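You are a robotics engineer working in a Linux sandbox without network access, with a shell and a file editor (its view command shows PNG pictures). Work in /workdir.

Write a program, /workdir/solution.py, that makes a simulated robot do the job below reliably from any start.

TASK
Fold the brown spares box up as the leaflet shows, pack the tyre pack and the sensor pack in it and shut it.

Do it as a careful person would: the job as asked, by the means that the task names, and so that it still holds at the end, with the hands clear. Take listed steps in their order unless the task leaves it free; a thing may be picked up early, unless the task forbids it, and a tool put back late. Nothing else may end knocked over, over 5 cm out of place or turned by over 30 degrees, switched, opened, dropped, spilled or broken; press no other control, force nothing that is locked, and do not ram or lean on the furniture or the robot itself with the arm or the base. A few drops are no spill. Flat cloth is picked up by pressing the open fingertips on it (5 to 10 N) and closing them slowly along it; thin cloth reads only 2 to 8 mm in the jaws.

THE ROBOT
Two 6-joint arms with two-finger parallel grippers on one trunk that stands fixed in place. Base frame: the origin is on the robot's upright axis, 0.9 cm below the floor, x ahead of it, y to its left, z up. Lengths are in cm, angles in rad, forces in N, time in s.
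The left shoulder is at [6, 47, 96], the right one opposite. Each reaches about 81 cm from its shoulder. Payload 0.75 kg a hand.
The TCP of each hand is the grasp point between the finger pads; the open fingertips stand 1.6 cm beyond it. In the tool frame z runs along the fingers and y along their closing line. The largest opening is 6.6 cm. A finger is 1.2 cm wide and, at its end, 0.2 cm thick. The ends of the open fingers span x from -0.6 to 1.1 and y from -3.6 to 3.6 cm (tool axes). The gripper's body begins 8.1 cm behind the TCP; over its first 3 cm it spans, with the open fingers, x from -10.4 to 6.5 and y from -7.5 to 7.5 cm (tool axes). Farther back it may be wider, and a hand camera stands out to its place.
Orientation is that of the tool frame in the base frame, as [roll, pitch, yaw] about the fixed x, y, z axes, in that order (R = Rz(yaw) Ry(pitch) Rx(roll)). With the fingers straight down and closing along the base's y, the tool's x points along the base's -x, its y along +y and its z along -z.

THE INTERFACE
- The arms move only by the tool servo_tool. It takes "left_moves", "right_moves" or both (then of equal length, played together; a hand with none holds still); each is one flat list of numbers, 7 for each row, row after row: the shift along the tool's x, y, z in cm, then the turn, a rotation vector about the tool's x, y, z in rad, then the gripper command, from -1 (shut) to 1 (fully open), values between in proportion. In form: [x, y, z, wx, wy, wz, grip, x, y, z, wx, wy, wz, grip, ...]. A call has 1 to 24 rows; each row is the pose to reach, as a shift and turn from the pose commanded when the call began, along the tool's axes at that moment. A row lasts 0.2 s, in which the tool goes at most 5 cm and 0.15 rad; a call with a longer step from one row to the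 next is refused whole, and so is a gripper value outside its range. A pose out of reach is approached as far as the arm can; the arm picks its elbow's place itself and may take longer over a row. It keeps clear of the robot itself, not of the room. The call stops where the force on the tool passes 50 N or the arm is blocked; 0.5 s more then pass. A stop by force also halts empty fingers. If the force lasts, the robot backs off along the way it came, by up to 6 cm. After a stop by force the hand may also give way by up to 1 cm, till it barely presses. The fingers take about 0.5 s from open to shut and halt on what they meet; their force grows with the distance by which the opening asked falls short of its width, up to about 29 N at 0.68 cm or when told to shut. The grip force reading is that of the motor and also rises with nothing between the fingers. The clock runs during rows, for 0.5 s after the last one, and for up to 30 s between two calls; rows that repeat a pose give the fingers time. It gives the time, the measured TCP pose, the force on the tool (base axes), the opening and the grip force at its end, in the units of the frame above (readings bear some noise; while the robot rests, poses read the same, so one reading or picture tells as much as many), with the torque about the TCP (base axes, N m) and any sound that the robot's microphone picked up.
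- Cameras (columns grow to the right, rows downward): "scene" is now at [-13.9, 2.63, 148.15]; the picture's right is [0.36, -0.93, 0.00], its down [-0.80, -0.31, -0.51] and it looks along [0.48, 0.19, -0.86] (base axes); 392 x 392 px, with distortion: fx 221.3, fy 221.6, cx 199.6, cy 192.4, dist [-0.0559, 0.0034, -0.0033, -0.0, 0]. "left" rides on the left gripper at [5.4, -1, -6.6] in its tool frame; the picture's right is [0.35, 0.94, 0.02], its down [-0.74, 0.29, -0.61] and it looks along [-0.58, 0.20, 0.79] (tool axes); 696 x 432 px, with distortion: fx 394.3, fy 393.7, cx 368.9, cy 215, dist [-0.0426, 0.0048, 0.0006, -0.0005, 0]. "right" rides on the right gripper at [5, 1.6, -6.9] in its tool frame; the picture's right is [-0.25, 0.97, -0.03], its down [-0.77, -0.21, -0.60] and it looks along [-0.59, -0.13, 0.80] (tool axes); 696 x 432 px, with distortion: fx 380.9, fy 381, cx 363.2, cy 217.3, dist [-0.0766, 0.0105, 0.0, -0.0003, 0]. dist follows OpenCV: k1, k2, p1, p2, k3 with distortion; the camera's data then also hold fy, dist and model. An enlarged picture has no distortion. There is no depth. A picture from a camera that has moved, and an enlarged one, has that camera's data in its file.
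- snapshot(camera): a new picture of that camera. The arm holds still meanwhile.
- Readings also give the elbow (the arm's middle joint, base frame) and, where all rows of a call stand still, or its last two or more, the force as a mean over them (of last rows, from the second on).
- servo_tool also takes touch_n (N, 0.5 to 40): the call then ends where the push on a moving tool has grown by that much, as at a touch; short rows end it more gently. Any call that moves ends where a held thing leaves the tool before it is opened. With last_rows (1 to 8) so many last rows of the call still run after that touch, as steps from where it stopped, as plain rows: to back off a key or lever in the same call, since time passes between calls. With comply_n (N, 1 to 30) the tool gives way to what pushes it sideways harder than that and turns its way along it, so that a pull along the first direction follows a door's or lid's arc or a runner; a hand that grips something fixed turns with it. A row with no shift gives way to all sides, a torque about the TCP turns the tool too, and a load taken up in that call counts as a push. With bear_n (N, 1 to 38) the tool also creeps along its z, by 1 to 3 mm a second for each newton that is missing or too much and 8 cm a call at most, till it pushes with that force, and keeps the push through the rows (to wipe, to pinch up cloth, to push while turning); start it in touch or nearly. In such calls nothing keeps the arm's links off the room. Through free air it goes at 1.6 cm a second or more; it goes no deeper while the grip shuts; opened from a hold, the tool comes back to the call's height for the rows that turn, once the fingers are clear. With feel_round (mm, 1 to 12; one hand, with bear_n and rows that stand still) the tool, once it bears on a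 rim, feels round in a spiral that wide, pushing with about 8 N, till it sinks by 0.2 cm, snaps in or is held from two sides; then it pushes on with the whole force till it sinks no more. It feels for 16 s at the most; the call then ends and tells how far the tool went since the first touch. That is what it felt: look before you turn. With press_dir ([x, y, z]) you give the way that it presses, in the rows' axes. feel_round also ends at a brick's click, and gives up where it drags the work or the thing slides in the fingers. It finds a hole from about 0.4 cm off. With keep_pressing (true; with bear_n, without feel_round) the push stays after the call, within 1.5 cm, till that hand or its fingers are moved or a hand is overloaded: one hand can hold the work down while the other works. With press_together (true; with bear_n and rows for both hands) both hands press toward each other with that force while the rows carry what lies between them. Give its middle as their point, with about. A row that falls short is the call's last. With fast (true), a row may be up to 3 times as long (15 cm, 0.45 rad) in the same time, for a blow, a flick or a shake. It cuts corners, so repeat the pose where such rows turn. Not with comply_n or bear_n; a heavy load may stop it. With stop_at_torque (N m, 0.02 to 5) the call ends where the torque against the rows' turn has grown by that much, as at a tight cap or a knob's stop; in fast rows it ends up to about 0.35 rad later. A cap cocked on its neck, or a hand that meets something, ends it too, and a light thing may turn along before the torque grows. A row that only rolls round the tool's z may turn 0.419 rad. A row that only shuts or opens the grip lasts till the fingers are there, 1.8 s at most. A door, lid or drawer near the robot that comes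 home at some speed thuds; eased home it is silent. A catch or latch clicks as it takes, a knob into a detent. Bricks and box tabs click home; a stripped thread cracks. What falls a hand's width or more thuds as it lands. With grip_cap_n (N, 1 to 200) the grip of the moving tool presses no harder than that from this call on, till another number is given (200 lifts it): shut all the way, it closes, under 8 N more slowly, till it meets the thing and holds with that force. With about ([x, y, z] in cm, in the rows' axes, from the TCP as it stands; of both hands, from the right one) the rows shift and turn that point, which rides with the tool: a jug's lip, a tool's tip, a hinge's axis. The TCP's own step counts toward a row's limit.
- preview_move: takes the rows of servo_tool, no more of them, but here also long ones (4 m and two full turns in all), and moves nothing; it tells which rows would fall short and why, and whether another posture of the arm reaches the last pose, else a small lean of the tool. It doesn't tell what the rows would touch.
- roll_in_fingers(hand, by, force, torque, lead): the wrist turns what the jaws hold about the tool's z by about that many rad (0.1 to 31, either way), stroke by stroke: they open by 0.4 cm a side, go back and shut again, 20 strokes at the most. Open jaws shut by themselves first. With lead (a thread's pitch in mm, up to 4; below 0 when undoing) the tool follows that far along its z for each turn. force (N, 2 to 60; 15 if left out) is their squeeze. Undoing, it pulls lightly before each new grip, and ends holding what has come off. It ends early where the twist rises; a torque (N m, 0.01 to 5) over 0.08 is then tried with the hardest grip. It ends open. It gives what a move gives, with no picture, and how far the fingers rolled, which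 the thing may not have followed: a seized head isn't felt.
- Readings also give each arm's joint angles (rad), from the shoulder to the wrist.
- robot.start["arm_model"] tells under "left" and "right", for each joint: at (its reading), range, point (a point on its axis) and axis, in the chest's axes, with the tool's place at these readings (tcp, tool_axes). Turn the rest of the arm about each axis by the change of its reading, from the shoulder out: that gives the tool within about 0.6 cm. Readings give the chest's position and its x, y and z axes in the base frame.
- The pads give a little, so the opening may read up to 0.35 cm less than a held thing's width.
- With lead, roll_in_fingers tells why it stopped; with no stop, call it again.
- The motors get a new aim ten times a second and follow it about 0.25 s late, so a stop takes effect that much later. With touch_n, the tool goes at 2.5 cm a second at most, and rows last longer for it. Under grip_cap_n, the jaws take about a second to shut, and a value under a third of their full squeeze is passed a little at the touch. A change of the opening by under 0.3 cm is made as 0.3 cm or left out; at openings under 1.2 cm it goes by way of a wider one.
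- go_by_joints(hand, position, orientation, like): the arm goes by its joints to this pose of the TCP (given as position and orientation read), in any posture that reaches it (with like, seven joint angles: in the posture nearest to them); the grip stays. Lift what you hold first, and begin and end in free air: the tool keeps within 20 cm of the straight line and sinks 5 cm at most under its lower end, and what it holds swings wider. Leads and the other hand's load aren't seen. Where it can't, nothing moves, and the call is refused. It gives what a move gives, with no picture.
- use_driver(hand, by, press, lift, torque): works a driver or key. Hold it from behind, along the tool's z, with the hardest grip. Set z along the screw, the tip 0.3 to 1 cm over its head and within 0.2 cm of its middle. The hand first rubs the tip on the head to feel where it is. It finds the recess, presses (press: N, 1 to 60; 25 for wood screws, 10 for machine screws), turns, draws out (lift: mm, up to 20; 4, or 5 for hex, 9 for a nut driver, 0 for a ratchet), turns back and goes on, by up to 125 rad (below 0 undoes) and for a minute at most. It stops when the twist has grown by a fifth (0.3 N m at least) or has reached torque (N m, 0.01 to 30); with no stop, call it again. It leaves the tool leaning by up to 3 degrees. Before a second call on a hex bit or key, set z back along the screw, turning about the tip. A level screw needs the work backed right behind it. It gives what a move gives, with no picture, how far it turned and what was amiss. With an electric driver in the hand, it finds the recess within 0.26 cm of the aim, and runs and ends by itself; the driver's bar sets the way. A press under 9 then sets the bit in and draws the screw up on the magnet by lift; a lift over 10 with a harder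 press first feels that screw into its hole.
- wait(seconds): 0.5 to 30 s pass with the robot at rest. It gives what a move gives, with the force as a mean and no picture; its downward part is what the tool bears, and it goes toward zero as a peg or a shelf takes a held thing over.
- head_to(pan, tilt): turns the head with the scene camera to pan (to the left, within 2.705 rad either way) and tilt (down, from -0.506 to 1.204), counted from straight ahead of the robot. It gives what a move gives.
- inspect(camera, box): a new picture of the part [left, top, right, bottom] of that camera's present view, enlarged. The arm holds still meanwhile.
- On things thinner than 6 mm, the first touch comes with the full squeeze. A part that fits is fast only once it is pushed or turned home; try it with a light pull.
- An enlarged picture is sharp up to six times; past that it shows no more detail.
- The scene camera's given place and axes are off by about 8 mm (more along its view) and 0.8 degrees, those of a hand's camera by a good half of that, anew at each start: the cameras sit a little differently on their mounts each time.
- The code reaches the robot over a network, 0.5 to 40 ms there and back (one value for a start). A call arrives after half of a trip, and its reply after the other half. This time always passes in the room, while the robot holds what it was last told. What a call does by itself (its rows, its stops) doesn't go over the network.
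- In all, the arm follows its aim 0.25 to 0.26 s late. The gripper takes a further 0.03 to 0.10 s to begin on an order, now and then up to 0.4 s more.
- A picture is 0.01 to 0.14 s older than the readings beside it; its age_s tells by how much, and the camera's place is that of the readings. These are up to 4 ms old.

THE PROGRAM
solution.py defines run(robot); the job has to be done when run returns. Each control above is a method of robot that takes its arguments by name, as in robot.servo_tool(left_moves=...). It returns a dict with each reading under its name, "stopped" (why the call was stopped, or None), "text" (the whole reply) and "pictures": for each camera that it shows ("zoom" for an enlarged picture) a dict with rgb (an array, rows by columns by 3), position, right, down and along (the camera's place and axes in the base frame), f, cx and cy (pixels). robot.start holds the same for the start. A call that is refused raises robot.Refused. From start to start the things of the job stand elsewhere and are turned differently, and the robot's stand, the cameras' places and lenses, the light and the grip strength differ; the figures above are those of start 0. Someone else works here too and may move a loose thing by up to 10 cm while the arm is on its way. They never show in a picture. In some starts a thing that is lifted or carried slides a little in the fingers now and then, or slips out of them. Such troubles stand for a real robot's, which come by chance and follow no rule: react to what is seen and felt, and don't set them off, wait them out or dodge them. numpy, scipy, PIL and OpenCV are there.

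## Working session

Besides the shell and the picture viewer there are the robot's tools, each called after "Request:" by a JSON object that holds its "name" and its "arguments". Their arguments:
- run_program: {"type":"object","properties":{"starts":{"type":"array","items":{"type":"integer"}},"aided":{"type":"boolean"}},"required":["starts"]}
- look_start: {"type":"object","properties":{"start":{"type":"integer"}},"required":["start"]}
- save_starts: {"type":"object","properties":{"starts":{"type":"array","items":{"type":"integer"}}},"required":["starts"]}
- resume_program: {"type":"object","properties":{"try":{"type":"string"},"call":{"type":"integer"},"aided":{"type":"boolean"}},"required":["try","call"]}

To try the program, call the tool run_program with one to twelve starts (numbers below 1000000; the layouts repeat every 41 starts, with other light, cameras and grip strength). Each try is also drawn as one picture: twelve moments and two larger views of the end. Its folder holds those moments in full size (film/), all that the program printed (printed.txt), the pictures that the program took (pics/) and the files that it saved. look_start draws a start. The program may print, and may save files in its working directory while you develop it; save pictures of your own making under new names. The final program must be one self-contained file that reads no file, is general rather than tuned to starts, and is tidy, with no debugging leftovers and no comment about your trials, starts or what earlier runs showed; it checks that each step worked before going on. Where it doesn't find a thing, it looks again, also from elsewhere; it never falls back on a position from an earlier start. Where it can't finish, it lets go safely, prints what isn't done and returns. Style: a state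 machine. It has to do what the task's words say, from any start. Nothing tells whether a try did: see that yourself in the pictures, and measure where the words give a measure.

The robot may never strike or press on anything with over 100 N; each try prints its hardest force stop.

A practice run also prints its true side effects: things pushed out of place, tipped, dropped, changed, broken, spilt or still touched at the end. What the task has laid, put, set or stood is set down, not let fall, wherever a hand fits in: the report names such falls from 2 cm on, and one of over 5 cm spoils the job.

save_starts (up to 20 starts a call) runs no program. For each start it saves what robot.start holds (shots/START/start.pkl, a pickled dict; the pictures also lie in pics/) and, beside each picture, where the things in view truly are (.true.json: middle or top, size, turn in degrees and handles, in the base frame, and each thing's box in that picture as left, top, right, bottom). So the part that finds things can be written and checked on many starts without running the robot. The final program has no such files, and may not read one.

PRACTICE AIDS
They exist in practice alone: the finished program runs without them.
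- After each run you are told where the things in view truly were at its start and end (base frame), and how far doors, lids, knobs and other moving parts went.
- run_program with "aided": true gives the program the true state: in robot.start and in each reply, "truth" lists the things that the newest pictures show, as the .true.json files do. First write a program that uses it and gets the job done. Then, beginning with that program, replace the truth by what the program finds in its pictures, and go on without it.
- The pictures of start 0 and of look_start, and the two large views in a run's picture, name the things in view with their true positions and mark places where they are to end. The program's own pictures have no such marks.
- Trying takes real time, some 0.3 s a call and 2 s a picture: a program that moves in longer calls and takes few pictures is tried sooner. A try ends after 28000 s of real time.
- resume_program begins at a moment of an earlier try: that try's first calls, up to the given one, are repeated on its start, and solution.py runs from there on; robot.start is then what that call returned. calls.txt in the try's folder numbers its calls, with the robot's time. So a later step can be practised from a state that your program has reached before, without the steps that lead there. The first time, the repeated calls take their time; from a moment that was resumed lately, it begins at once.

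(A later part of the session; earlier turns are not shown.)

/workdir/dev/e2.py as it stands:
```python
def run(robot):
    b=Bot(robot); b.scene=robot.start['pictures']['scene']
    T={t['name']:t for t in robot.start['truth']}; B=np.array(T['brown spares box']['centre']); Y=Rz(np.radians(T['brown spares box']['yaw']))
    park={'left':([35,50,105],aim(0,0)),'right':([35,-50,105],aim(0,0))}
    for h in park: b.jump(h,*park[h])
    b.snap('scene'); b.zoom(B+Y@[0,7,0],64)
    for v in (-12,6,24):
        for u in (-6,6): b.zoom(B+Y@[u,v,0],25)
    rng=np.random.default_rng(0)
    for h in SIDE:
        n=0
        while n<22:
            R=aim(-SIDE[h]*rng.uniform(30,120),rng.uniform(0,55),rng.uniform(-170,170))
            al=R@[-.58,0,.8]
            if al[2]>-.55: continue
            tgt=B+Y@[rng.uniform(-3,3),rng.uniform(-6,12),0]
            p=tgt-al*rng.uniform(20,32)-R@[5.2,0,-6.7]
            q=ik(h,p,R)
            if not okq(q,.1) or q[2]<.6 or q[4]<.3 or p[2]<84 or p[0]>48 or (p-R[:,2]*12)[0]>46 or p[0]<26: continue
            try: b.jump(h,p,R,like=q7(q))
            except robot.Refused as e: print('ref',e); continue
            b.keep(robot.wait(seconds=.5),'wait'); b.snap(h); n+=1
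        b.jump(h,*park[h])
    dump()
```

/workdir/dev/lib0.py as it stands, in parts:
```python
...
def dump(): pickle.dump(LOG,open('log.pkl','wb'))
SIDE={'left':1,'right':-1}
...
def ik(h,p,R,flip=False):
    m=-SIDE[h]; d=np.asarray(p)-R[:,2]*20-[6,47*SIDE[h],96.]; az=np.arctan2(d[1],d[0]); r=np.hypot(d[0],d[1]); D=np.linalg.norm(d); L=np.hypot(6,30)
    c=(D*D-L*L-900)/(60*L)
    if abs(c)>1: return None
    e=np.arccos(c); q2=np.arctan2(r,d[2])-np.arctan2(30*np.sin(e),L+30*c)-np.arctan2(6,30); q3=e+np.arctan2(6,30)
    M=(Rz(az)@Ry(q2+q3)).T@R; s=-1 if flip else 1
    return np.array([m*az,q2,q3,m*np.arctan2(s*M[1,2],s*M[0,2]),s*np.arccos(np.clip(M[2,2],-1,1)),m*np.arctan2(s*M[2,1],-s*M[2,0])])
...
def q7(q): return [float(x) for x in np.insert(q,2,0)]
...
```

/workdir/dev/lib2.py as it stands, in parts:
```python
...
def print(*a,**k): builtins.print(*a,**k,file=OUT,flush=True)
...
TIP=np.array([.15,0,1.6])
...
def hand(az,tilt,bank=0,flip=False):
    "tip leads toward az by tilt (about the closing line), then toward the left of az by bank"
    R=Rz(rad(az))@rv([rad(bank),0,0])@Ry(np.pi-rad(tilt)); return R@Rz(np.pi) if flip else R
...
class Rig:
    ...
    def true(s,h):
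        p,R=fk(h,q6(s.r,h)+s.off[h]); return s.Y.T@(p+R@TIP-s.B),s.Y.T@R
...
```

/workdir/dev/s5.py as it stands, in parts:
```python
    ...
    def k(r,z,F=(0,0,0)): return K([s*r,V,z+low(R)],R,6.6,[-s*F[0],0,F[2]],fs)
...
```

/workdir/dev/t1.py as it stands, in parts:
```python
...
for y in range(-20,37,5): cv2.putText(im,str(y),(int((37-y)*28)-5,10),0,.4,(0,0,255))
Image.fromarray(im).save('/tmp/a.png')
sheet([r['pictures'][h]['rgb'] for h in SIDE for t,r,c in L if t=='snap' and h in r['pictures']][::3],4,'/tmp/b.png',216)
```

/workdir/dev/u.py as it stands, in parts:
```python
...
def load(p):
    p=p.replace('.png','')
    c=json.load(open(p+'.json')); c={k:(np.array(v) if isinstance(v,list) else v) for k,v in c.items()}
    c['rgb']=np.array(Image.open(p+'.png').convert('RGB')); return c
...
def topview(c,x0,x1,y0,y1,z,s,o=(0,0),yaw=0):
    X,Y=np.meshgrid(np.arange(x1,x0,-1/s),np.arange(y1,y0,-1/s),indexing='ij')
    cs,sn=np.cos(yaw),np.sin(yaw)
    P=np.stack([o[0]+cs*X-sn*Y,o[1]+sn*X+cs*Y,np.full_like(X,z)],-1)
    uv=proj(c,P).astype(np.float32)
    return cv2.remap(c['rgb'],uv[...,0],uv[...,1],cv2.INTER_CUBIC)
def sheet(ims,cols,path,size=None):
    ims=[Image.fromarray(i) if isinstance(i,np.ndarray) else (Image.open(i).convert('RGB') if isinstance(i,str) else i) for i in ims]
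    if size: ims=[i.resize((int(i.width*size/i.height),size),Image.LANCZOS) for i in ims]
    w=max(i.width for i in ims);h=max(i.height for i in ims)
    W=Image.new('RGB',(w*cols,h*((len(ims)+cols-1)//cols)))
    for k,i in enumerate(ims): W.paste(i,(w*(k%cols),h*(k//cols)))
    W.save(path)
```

```bash
cd /workdir; cat dev/fit0.py; cat dev/t2.py; cat dev/e2.py; python3 - <<'E'
import sys,json,glob; sys.path.insert(0,'dev')
from u import *
ims=[]
for n in range(20):
    T={}
    for f in glob.glob(f'shots/{n}/pics/*.true.json'):
        for t in json.load(open(f))['things']: T[t['name']]=t
    g=lambda k:(T[k]['centre'][:2],T[k]['yaw']) if k in T else None
    print(n,g('brown spares box'),g('tyre pack'),g('sensor pack'),g('spares box leaflet'),[k for k in T if not k.startswith('brown') and k not in('tyre pack','sensor pack','spares box leaflet')])
    c=load(f'shots/{n}/pics/000_scene'); im=topview(c,10,90,-65,85,74,2.6); cv2.putText(im,str(n),(3,14),0,.5,(255,255,0)); ims.append(im)
sheet(ims,4,'/tmp/a.png')
E
```

```text
from u import *
from lib0 import *
from scipy.optimize import least_squares
HALF=[(0,34.5),(6.5,34.5),(7.67,30.2),(8.2,30.2),(8.2,29.4),(12.62,27.7),(12.62,19.45),(11.1,16.5),(10.0,15.35),(9.15,14.75),(8.2,14.55),(8.2,13.95),(8.62,13.95),(8.62,8.3),(8.97,8.3),(8.97,14.25),(12.75,14.25),(13.73,12.35),(13.73,8.3),(13.92,8.3),(13.92,-8.3),(13.73,-8.3),(13.73,-12.35),(12.75,-14.25),(8.97,-14.25),(8.97,-8.3),(8.77,-8.3),(8.77,-13.97),(8.35,-13.97),(8.35,-14.65),(8.08,-19.67),(6.5,-19.67),(6.3,-19.97),(3.2,-19.97),(3.0,-19.67),(0,-19.67)]
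SLOT=[(2.93,-7.72),(2.93,-8.16),(6.55,-8.16),(6.55,-7.72),(2.93,-7.72)]
def samples(d=.35):
    P=[];N=[];thin=[]
    for poly in (HALF,SLOT):
        for a,b in zip(poly[:-1],poly[1:]):
            a=np.array(a,float);b=np.array(b,float);l=np.linalg.norm(b-a)
            if l<.8: continue
            t=(b-a)/l;n=np.array([-t[1],t[0]])
            th=poly is SLOT or (a[0]==b[0] and 8.5<a[0]<9)
            for s in np.arange(.3,l-.25,d):
                for m in (1,-1): P.append([*((a+t*s)*[m,1]),0]);N.append([*(n*[m,1]),0]);thin.append(th)
    return np.array(P),np.array(N),np.array(thin)
P,N,THIN=samples()
def camR(c): 
    U,_,V=np.linalg.svd(np.stack([c['right'],c['down'],c['along']],1)); return U@V
def setcam(c,p,R): d=dict(c); d.update(position=p,right=R[:,0],down=R[:,1],along=R[:,2]); return d
def fit(c,B,Y,ranges=(60,40,25,12,6,4,3)):
    rgb=cv2.GaussianBlur(c['rgb'].astype(np.float32),(0,0),.7); r,g,b=rgb.transpose(2,0,1)
    card=((r>g*1.03)&(r>b*1.35)&(r>70)).astype(np.float32); green=((g>r*1.05)&(g>35)).astype(np.float32)
    W=P@Y.T+B; WN=N@Y.T; p=c['position'].copy(); R=camR(c)
    for rg in ranges:
        cc=setcam(c,p,R); uv=proj(cc,W); t=proj(cc,W+np.cross([0,0,1],WN)*.05)-uv; n=np.stack([t[:,1],-t[:,0]],1); n/=np.linalg.norm(n,axis=1)[:,None]; n*=np.sign(((proj(cc,W+WN*.05)-uv)*n).sum(1))[:,None]
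        loc=(W-p)@R
        ok=(loc[:,2]>3)&(np.hypot(loc[:,0],loc[:,1])<1.25*loc[:,2])&(uv[:,0]>5)&(uv[:,1]>5)&(uv[:,0]<r.shape[1]-5)&(uv[:,1]<r.shape[0]-5)
        if rg>10: ok&=~THIN
        s=np.arange(-rg-8,rg+8.1,.5); X=(uv[:,None]+n[:,None]*s[None,:,None]).astype(np.float32)
        pr=lambda im: cv2.remap(im,X[...,0],X[...,1],cv2.INTER_LINEAR)
        Rr,C,G=pr(r),pr(card),pr(green)
        sc=(np.roll(Rr,2,1)-np.roll(Rr,-2,1))/(np.roll(Rr,2,1)+10)*np.roll(C,5,1)*np.maximum(np.roll(G,-14,1),np.maximum(np.roll(G,-6,1),THIN[:,None]))
        sc[:,np.abs(s)>rg]=0; k=(sc*(1-.3*np.abs(s)/rg)).argmax(1); i=np.arange(len(k)); ok&=sc[i,k]>.12
        a,bb,d=sc[i,k-1],sc[i,k],sc[i,k+1]; off=s[k]+.25*np.clip((a-d)/(a-2*bb+d-1e-9),-1,1); tg=uv+n*off[:,None]
        if ok.sum()<15: return None
        f=lambda x: ((proj(setcam(c,p+x[:3],R@rv(x[3:]/50)),W[ok])-tg[ok])*n[ok]).sum(1)
        pri=lambda x: np.r_[f(x),(p+x[:3]-c['position'])*(rg/3 if rg>10 else .01)]
        o=least_squares(pri,np.zeros(6),loss='cauchy',f_scale=max(.6,rg/6)); p=p+o.x[:3]; R=R@rv(o.x[3:]/50)
    e=f(np.zeros(6)); J=o.jac; sd=np.sqrt(np.diag(np.linalg.inv(J.T@J)))
    return p,R,ok.sum(),np.median(np.abs(e)),sd
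if __name__=='__main__':
    import sys
    L=pickle.load(open(sys.argv[1]+'/log.pkl','rb'))
    for t,r,c in L:
        for x in r.get('truth',[]):
            if x['name']=='brown spares box': B=np.array(x['centre'])+[0,0,.15]; Y=Rz(np.radians(x['yaw']))
    out=[]
    for t,r0,cm in L:
        if 'left_position' in r0: r=r0
        for h,c in r0['pictures'].items():
            if h=='scene' : continue
            if h=='zoom' and c['f']>800: continue
            o=fit(c,B,Y)
            if o is None: print('fail'); continue
            p,R,n,e,sd=o
            if h=='zoom': print(h,p-c['position'],np.degrees(vr(R@camR(c).T)),n,e,sd); continue
            pt=np.array(r[h+'_position']); Rt=Rot.from_euler('xyz',r[h+'_orientation']).as_matrix()
            D=R@camR(c).T; tip=pt+Rt[:,2]*1.6; dt=p+D@(tip-c['position'])-tip
            print(h[0],q6(r,h).round(1),'dtip',dt,'dRb',np.degrees(vr(D)).round(1),'tool',Rt.T@dt,np.degrees(Rt.T@vr(D)).round(1),n,round(e,2),round(sd[:3].max(),2))
            out.append((h,q6(r,h),pt,Rt,dt,D,n,e,sd))
    pickle.dump(out,open(sys.argv[1]+'/cal.pkl','wb'))
from lib0 import *
from scipy.optimize import least_squares
import sys
C=pickle.load(open(sys.argv[1]+'/cal.pkl','rb'))
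def grav(h,q):
    p,R,pt,ax=fk(h,q,True); S,E,W=pt[0],pt[2],pt[3]
    ms=[(1,(S+E)/2,.8),(2,E+(W-E)*.35,.35),(3,E+(W-E)*.8,.45),(4,W+R[:,2]*4,.2),(5,W+R@[-1.5,0,9],.6)]
    return np.array([sum(ax[j]@np.cross(c-pt[j],[0,0,-m*9.81])/100 for k,c,m in ms if k>=j) for j in range(6)])
for h in SIDE:
  D=[c for c in C if c[0]==h and c[6]>110 and c[8][:3].max()<.2]
  for name,mask in (('off+cam',[1]*12+[0]*18),('off+cam+grav',[1]*18+[0]*12),('+sign',[1]*24+[0]*6),('+base',[1]*18+[0]*6+[1]*6)):
    mask=np.array(mask)
    def res(x):
        x=x*mask; o=[]
        for _,q,pt,Rt,dt,Dd,n,e,sd in D:
            g=grav(h,q); p0,R0=fk(h,q); p,R=fk(h,q+np.radians(x[:6]+x[12:18]*g+x[18:24]*np.tanh(g/.05)))
            Bm=rv(np.radians(x[27:30])); p=Bm@(p-[40,0,75])+[40,0,75]+x[24:27]; R=Bm@R
            tip=p+R@([0,0,1.6]+x[6:9]); R=R@rv(np.radians(x[9:12]))
            o+=[*(tip-(p0+R0[:,2]*1.6)-dt),*(np.degrees(vr(R@R0.T@Dd.T))*.4)]
        return np.r_[o,x*.02]
    o=least_squares(res,np.zeros(30)); r=o.fun[:-30].reshape(-1,6)
    print(h,name,len(D),'rms',r.std(0)/[1,1,1,.4,.4,.4]); print('    ',*[o.x[i:i+6] for i in range(0,30,6) if mask[i]])
def run(robot):
    b=Bot(robot); b.scene=robot.start['pictures']['scene']
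    T={t['name']:t for t in robot.start['truth']}; B=np.array(T['brown spares box']['centre']); Y=Rz(np.radians(T['brown spares box']['yaw']))
    park={'left':([35,50,105],aim(0,0)),'right':([35,-50,105],aim(0,0))}
    for h in park: b.jump(h,*park[h])
    b.snap('scene'); b.zoom(B+Y@[0,7,0],64)
    for v in (-12,6,24):
        for u in (-6,6): b.zoom(B+Y@[u,v,0],25)
    rng=np.random.default_rng(0)
    for h in SIDE:
        n=0
        while n<22:
            R=aim(-SIDE[h]*rng.uniform(30,120),rng.uniform(0,55),rng.uniform(-170,170))
            al=R@[-.58,0,.8]
            if al[2]>-.55: continue
            tgt=B+Y@[rng.uniform(-3,3),rng.uniform(-6,12),0]
            p=tgt-al*rng.uniform(20,32)-R@[5.2,0,-6.7]
            q=ik(h,p,R)
            if not okq(q,.1) or q[2]<.6 or q[4]<.3 or p[2]<84 or p[0]>48 or (p-R[:,2]*12)[0]>46 or p[0]<26: continue
            try: b.jump(h,p,R,like=q7(q))
            except robot.Refused as e: print('ref',e); continue
            b.keep(robot.wait(seconds=.5),'wait'); b.snap(h); n+=1
        b.jump(h,*park[h])
    dump()
0 ([38.1, 27.9], 22.0) ([37.5, -6.9], -103.0) ([55.8, 6.5], 43.0) None []
1 ([46.5, 9.9], -9.0) ([38.0, -14.6], -71.0) ([33.5, -27.1], -150.0) None []
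2 ([30.7, 18.8], 6.0) ([48.1, -8.4], 109.0) ([36.5, -4.9], 66.0) ([60.7, 25.9], -86.0) []
3 ([42.1, 2.9], -10.0) ([34.6, -28.0], -159.0) ([57.8, -31.5], 72.0) None []
4 ([43.3, 7.8], 16.0) ([51.6, -22.8], 84.0) ([34.7, -28.2], -169.0) None []
5 ([38.3, 27.9], 14.0) ([55.2, -0.5], -55.0) ([48.1, -4.3], 80.0) None []
6 ([31.9, 16.6], -5.0) ([42.4, -17.1], -90.0) ([30.7, -13.5], -113.0) ([64.4, 26.1], -96.0) []
7 ([35.3, 15.5], 11.0) ([34.1, -19.6], 132.0) ([41.0, -7.2], -6.0) ([61.4, 24.3], -74.0) []
8 ([35.6, 9.8], -29.0) ([33.0, -24.8], -146.0) ([36.4, -14.9], -180.0) None []
9 ([38.7, 4.1], 15.0) ([52.1, -16.0], 43.0) ([45.8, -27.7], 82.0) None []
10 ([27.5, 10.9], 4.0) ([39.8, -25.6], -67.0) ([52.7, -5.4], 99.0) ([59.6, 25.7], -85.0) []
11 ([37.3, 11.6], 26.0) ([38.8, -24.8], 79.0) ([53.3, -13.0], -177.0) None []
12 ([49.3, 21.4], -15.0) ([47.6, -21.9], 15.0) ([34.5, -0.1], 176.0) None []
13 ([32.4, 9.2], -16.0) ([50.4, -21.5], -26.0) ([30.5, -18.0], 65.0) None []
14 ([35.5, 11.8], -8.0) ([54.0, -3.7], 147.0) ([29.5, -18.6], -178.0) None []
15 ([36.1, 11.3], -2.0) ([46.7, -19.3], 137.0) ([57.9, -11.5], 85.0) None []
16 ([31.4, 7.1], 5.0) ([24.4, -21.5], 13.0) ([49.6, -15.2], 137.0) ([65.9, 17.7], -90.0) []
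17 ([41.1, 6.8], 3.0) ([51.0, -18.3], 11.0) ([30.1, -17.4], -112.0) None []
18 ([39.9, 3.4], 6.0) ([34.4, -36.0], -93.0) ([40.4, -24.4], 104.0) None []
19 ([31.2, 11.1], 5.0) ([43.9, -13.5], -33.0) ([33.2, -37.3], 112.0) ([66.0, 15.6], -68.0) []
```

View /tmp/a.png

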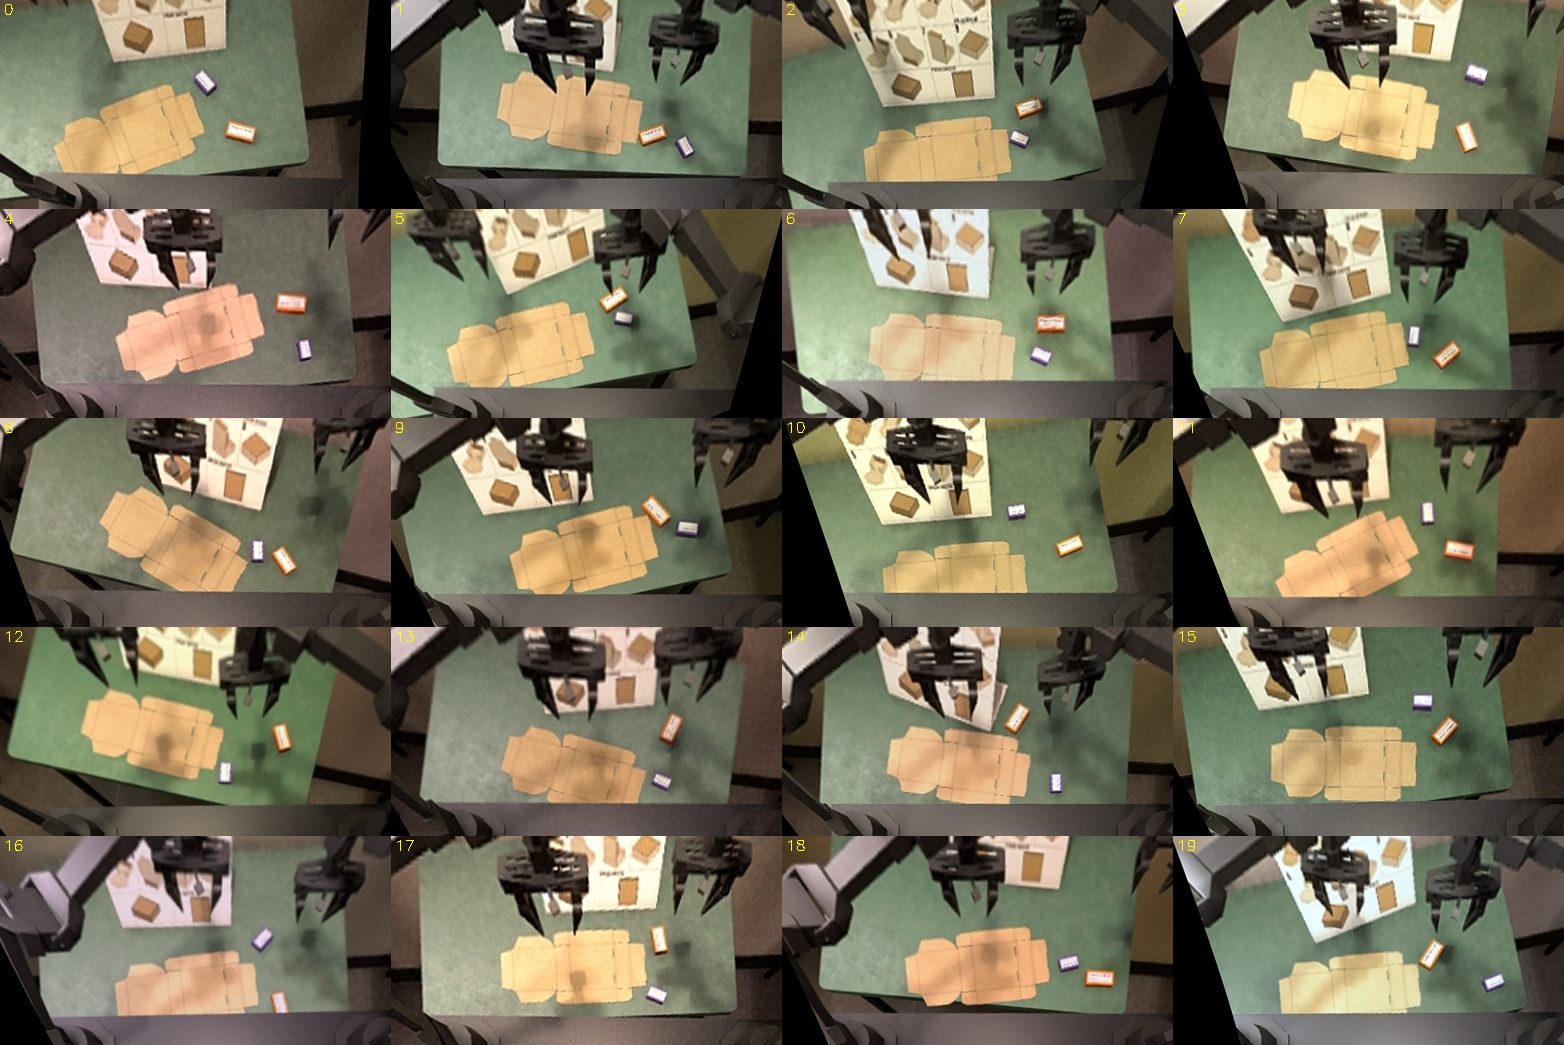

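```bash
cd /workdir/dev; cat > r.py <<'E'
import re
def main(robot):
    b=Rig(robot); out=[]
    for h in SIDE:
        s=SIDE[h]
        for az,tilt,bank,flip in ((90,33,-5,0),(90,33,8,0),(90,20,0,0),(90,42,0,0),(70,33,0,0),(110,33,0,0),(0,0,30,0),(90,85,0,0),(30,40,0,0)):
            R=hand(-s*az,tilt,-s*bank); p=np.array([38,s*2.,92]); q=ik(h,p-R@TIP,R)
            try: robot.go_by_joints(hand=h,position=(p-R@TIP).tolist(),orientation=Rot.from_matrix(R).as_euler('xyz').tolist(),like=q7(q))
            except Exception as e: print(e); continue
            for z in (73,74.5,76,79):
                xs=np.arange(29,17,-.5) if az>50 and tilt<80 else np.arange(36,12,-1.)
                r=robot.preview_move(**{h+'_moves':[float(v) for x in xs for v in (*(R.T@([x,s*2.,z]-p)),0,0,0,1)]})
                m=re.search(r'row[s]? (\d+)',r['text'])
                if z==73 and az==90 and bank==-5: print(r['text'][:500])
                out.append((h,R,z,xs[int(m.group(1))-1] if m and 'body' in r['text'] else None))
            print(h,az,tilt,bank,[o[3] and float(o[3]) for o in out[-4:]])
        R=hand(0,0); robot.go_by_joints(hand=h,position=[32,45*s,98],orientation=Rot.from_matrix(R).as_euler('xyz').tolist())
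    pickle.dump(out,open('plat.pkl','wb'))
    robot.head_to(pan=.1,tilt=.98); robot.snapshot(camera='scene'); robot.snapshot(camera='left')
E
./mk r.py
```

```text
(no output)
```

Request:
{"name": "run_program", "arguments": {"starts": [18], "aided": true}}

```text
start 18: the program ran to its end; ended at 39 s after 96 calls; force stops 0; side effects: none; picture: runs/055_start18/film.png
truly, at the start (base frame, cm): brown spares box middle [39.9, 3.4, 74.7], turned 6.0 degrees; tyre pack middle [34.4, -36.0, 75.5], turned -93.0 degrees; brown spares box inside top [39.8, 3.5, 74.9], turned 6.0 degrees; sensor pack middle [40.4, -24.4, 75.4], turned 104.0 degrees; brown spares box back wall middle [38.7, 14.6, 74.7], turned to -0.0 degrees (shut 90.0, open 0.0); brown spares box left side middle [28.6, 2.2, 74.7], turned to 0.0 degrees (shut 90.0, open 0.0); brown spares box left back ear middle [27.5, 13.4, 74.7], turned to 0.0 degrees (shut 90.0, open 0.0); brown spares box right side middle [51.1, 4.5, 74.7], turned to -0.0 degrees (shut 90.0, open 0.0); brown spares box front wall middle [41.0, -7.9, 74.7], turned to -0.0 degrees (shut 90.0, open 0.0); brown spares box left front ear middle [29.8, -9.0, 74.7], turned to -0.0 degrees (shut 90.0, open 0.0); brown spares box right back ear middle [49.9, 15.7, 74.7], turned to 0.0 degrees (shut 90.0, open 0.0); brown spares box lid middle [37.6, 25.4, 74.7], turned to 0.0 degrees (shut 90.0, open 0.0); brown spares box left lid wing middle [27.4, 24.7, 74.7], turned to 0.0 degrees (shut 90.0, open 0.0); brown spares box wall top middle [41.3, -10.9, 74.7], turned to -0.0 degrees (shut 90.0, open 0.0); brown spares box inner wall middle [41.6, -13.8, 74.7], turned to -0.0 degrees (shut 90.0, open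 0.0); brown spares box right front ear middle [52.2, -6.7, 74.7], turned to -0.0 degrees (shut 90.0, open 0.0)
truly, at the end (base frame, cm): brown spares box middle [39.9, 3.4, 74.7], turned 6.0 degrees; tyre pack middle [34.4, -36.0, 75.5], turned -93.0 degrees; brown spares box inside top [39.8, 3.5, 74.9], turned 6.0 degrees; sensor pack middle [40.4, -24.4, 75.4], turned 104.0 degrees; brown spares box lid flap middle [36.5, 35.7, 74.7], turned to 0.0 degrees (shut 90.0, open 0.0); brown spares box lid middle [37.6, 25.4, 74.7], turned to 0.0 degrees (shut 90.0, open 0.0); brown spares box left lid wing middle [27.4, 24.7, 74.7], turned to 0.0 degrees (shut 90.0, open 0.0); brown spares box right lid wing middle [47.8, 26.8, 74.7], turned to 0.0 degrees (shut 90.0, open 0.0); brown spares box back wall middle [38.7, 14.6, 74.7], turned to -0.0 degrees (shut 90.0, open 0.0); brown spares box left back ear middle [27.5, 13.4, 74.7], turned to 0.0 degrees (shut 90.0, open 0.0); brown spares box inner wall middle [41.6, -13.8, 74.7], turned to -0.0 degrees (shut 90.0, open 0.0); brown spares box right back ear middle [49.9, 15.7, 74.7], turned to 0.0 degrees (shut 90.0, open 0.0); brown spares box wall top middle [41.3, -10.9, 74.7], turned to -0.0 degrees (shut 90.0, open 0.0); brown spares box left front ear middle [29.8, -9.0, 74.7], turned to -0.0 degrees (shut 90.0, open 0.0); brown spares box front wall middle [41.0, -7.9, 74.7], turned to -0.0 degrees (shut 90.0, open 0.0)
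truly, parts that move: brown spares box back wall turns from 90 (shut) to 0 (open) degrees: -0 at the start, -0 to -0 on the way, -0 at the end; brown spares box left side turns from 90 (shut) to 0 (open) degrees: 0 at the start, 0 to 0 on the way, 0 at the end; brown spares box left back ear turns from 90 (shut) to 0 (open) degrees: 0 at the start, 0 to 0 on the way, 0 at the end; brown spares box right side turns from 90 (shut) to 0 (open) degrees: -0 at the start, -0 to -0 on the way, -0 at the end; brown spares box front wall turns from 90 (shut) to 0 (open) degrees: -0 at the start, -0 to -0 on the way, -0 at the end; brown spares box left front ear turns from 90 (shut) to 0 (open) degrees: -0 at the start, -0 to -0 on the way, -0 at the end; brown spares box right back ear turns from 90 (shut) to 0 (open) degrees: 0 at the start, 0 to 0 on the way, 0 at the end; brown spares box lid turns from 90 (shut) to 0 (open) degrees: 0 at the start, 0 to 0 on the way, 0 at the end
```

```bash
cd /workdir; dev/o; ls runs/055*/pics; python3 - <<'E'
import sys,glob; sys.path.insert(0,'dev')
from u import *
f=sorted(glob.glob('runs/055*/pics/*.png'))[-2:]
sheet(f,2,'/tmp/a.png',500)
E
```

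```text
left hand would fall short: row 8, 9, 10, 11, 12, 13, 14, 15, 16, 17, 18, 19, 20, 21, 22, 23, 24 (row 8: the arm would meet the robot's body; short by 0.7 cm and 0.0 rad; no clear posture reaches the last pose from here)
left 90 33 -5 [25.5, 25.5, 25.5, 23.5]
left 90 33 8 [24.0, 23.5, 23.0, 22.5]
left 90 20 0 [25.0, 25.0, 23.5, 23.0]
left 90 42 0 [25.0, 25.0, 25.0, 23.5]
left 70 33 0 [27.0, 27.0, 26.5, 25.0]
left 110 33 0 [23.0, 23.0, 22.5, 22.0]
left 0 0 30 [23.0, 23.0, 20.0, 20.0]
left 90 85 0 [None, None, None, 25.0]
left 30 40 0 [29.0, 28.0, 28.0, 28.0]
right hand would fall short: row 8, 9, 10, 11, 12, 13, 14, 15, 16, 17, 18, 19, 20, 21, 22, 23, 24 (row 8: the arm would meet the robot's body; short by 0.7 cm and 0.0 rad; no clear posture reaches the last pose from here)
right 90 33 -5 [25.5, 25.5, 25.5, 23.5]
right 90 33 8 [24.0, 23.5, 23.0, 22.5]
right 90 20 0 [25.0, 25.0, 23.5, 23.0]
right 90 42 0 [25.0, 25.0, 25.0, 23.5]
right 70 33 0 [27.0, 27.0, 26.5, 25.0]
right 110 33 0 [23.0, 23.0, 22.5, 22.0]
right 0 0 30 [23.0, 23.0, 20.0, 20.0]
right 90 85 0 [None, None, None, 25.0]
right 30 40 0 [29.0, 28.0, 28.0, 28.0]
000_left.json
000_left.png
000_right.json
000_right.png
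000_scene.json
000_scene.png
001_scene.json
001_scene.png
101_scene.json
101_scene.png
102_left.json
102_left.png
```

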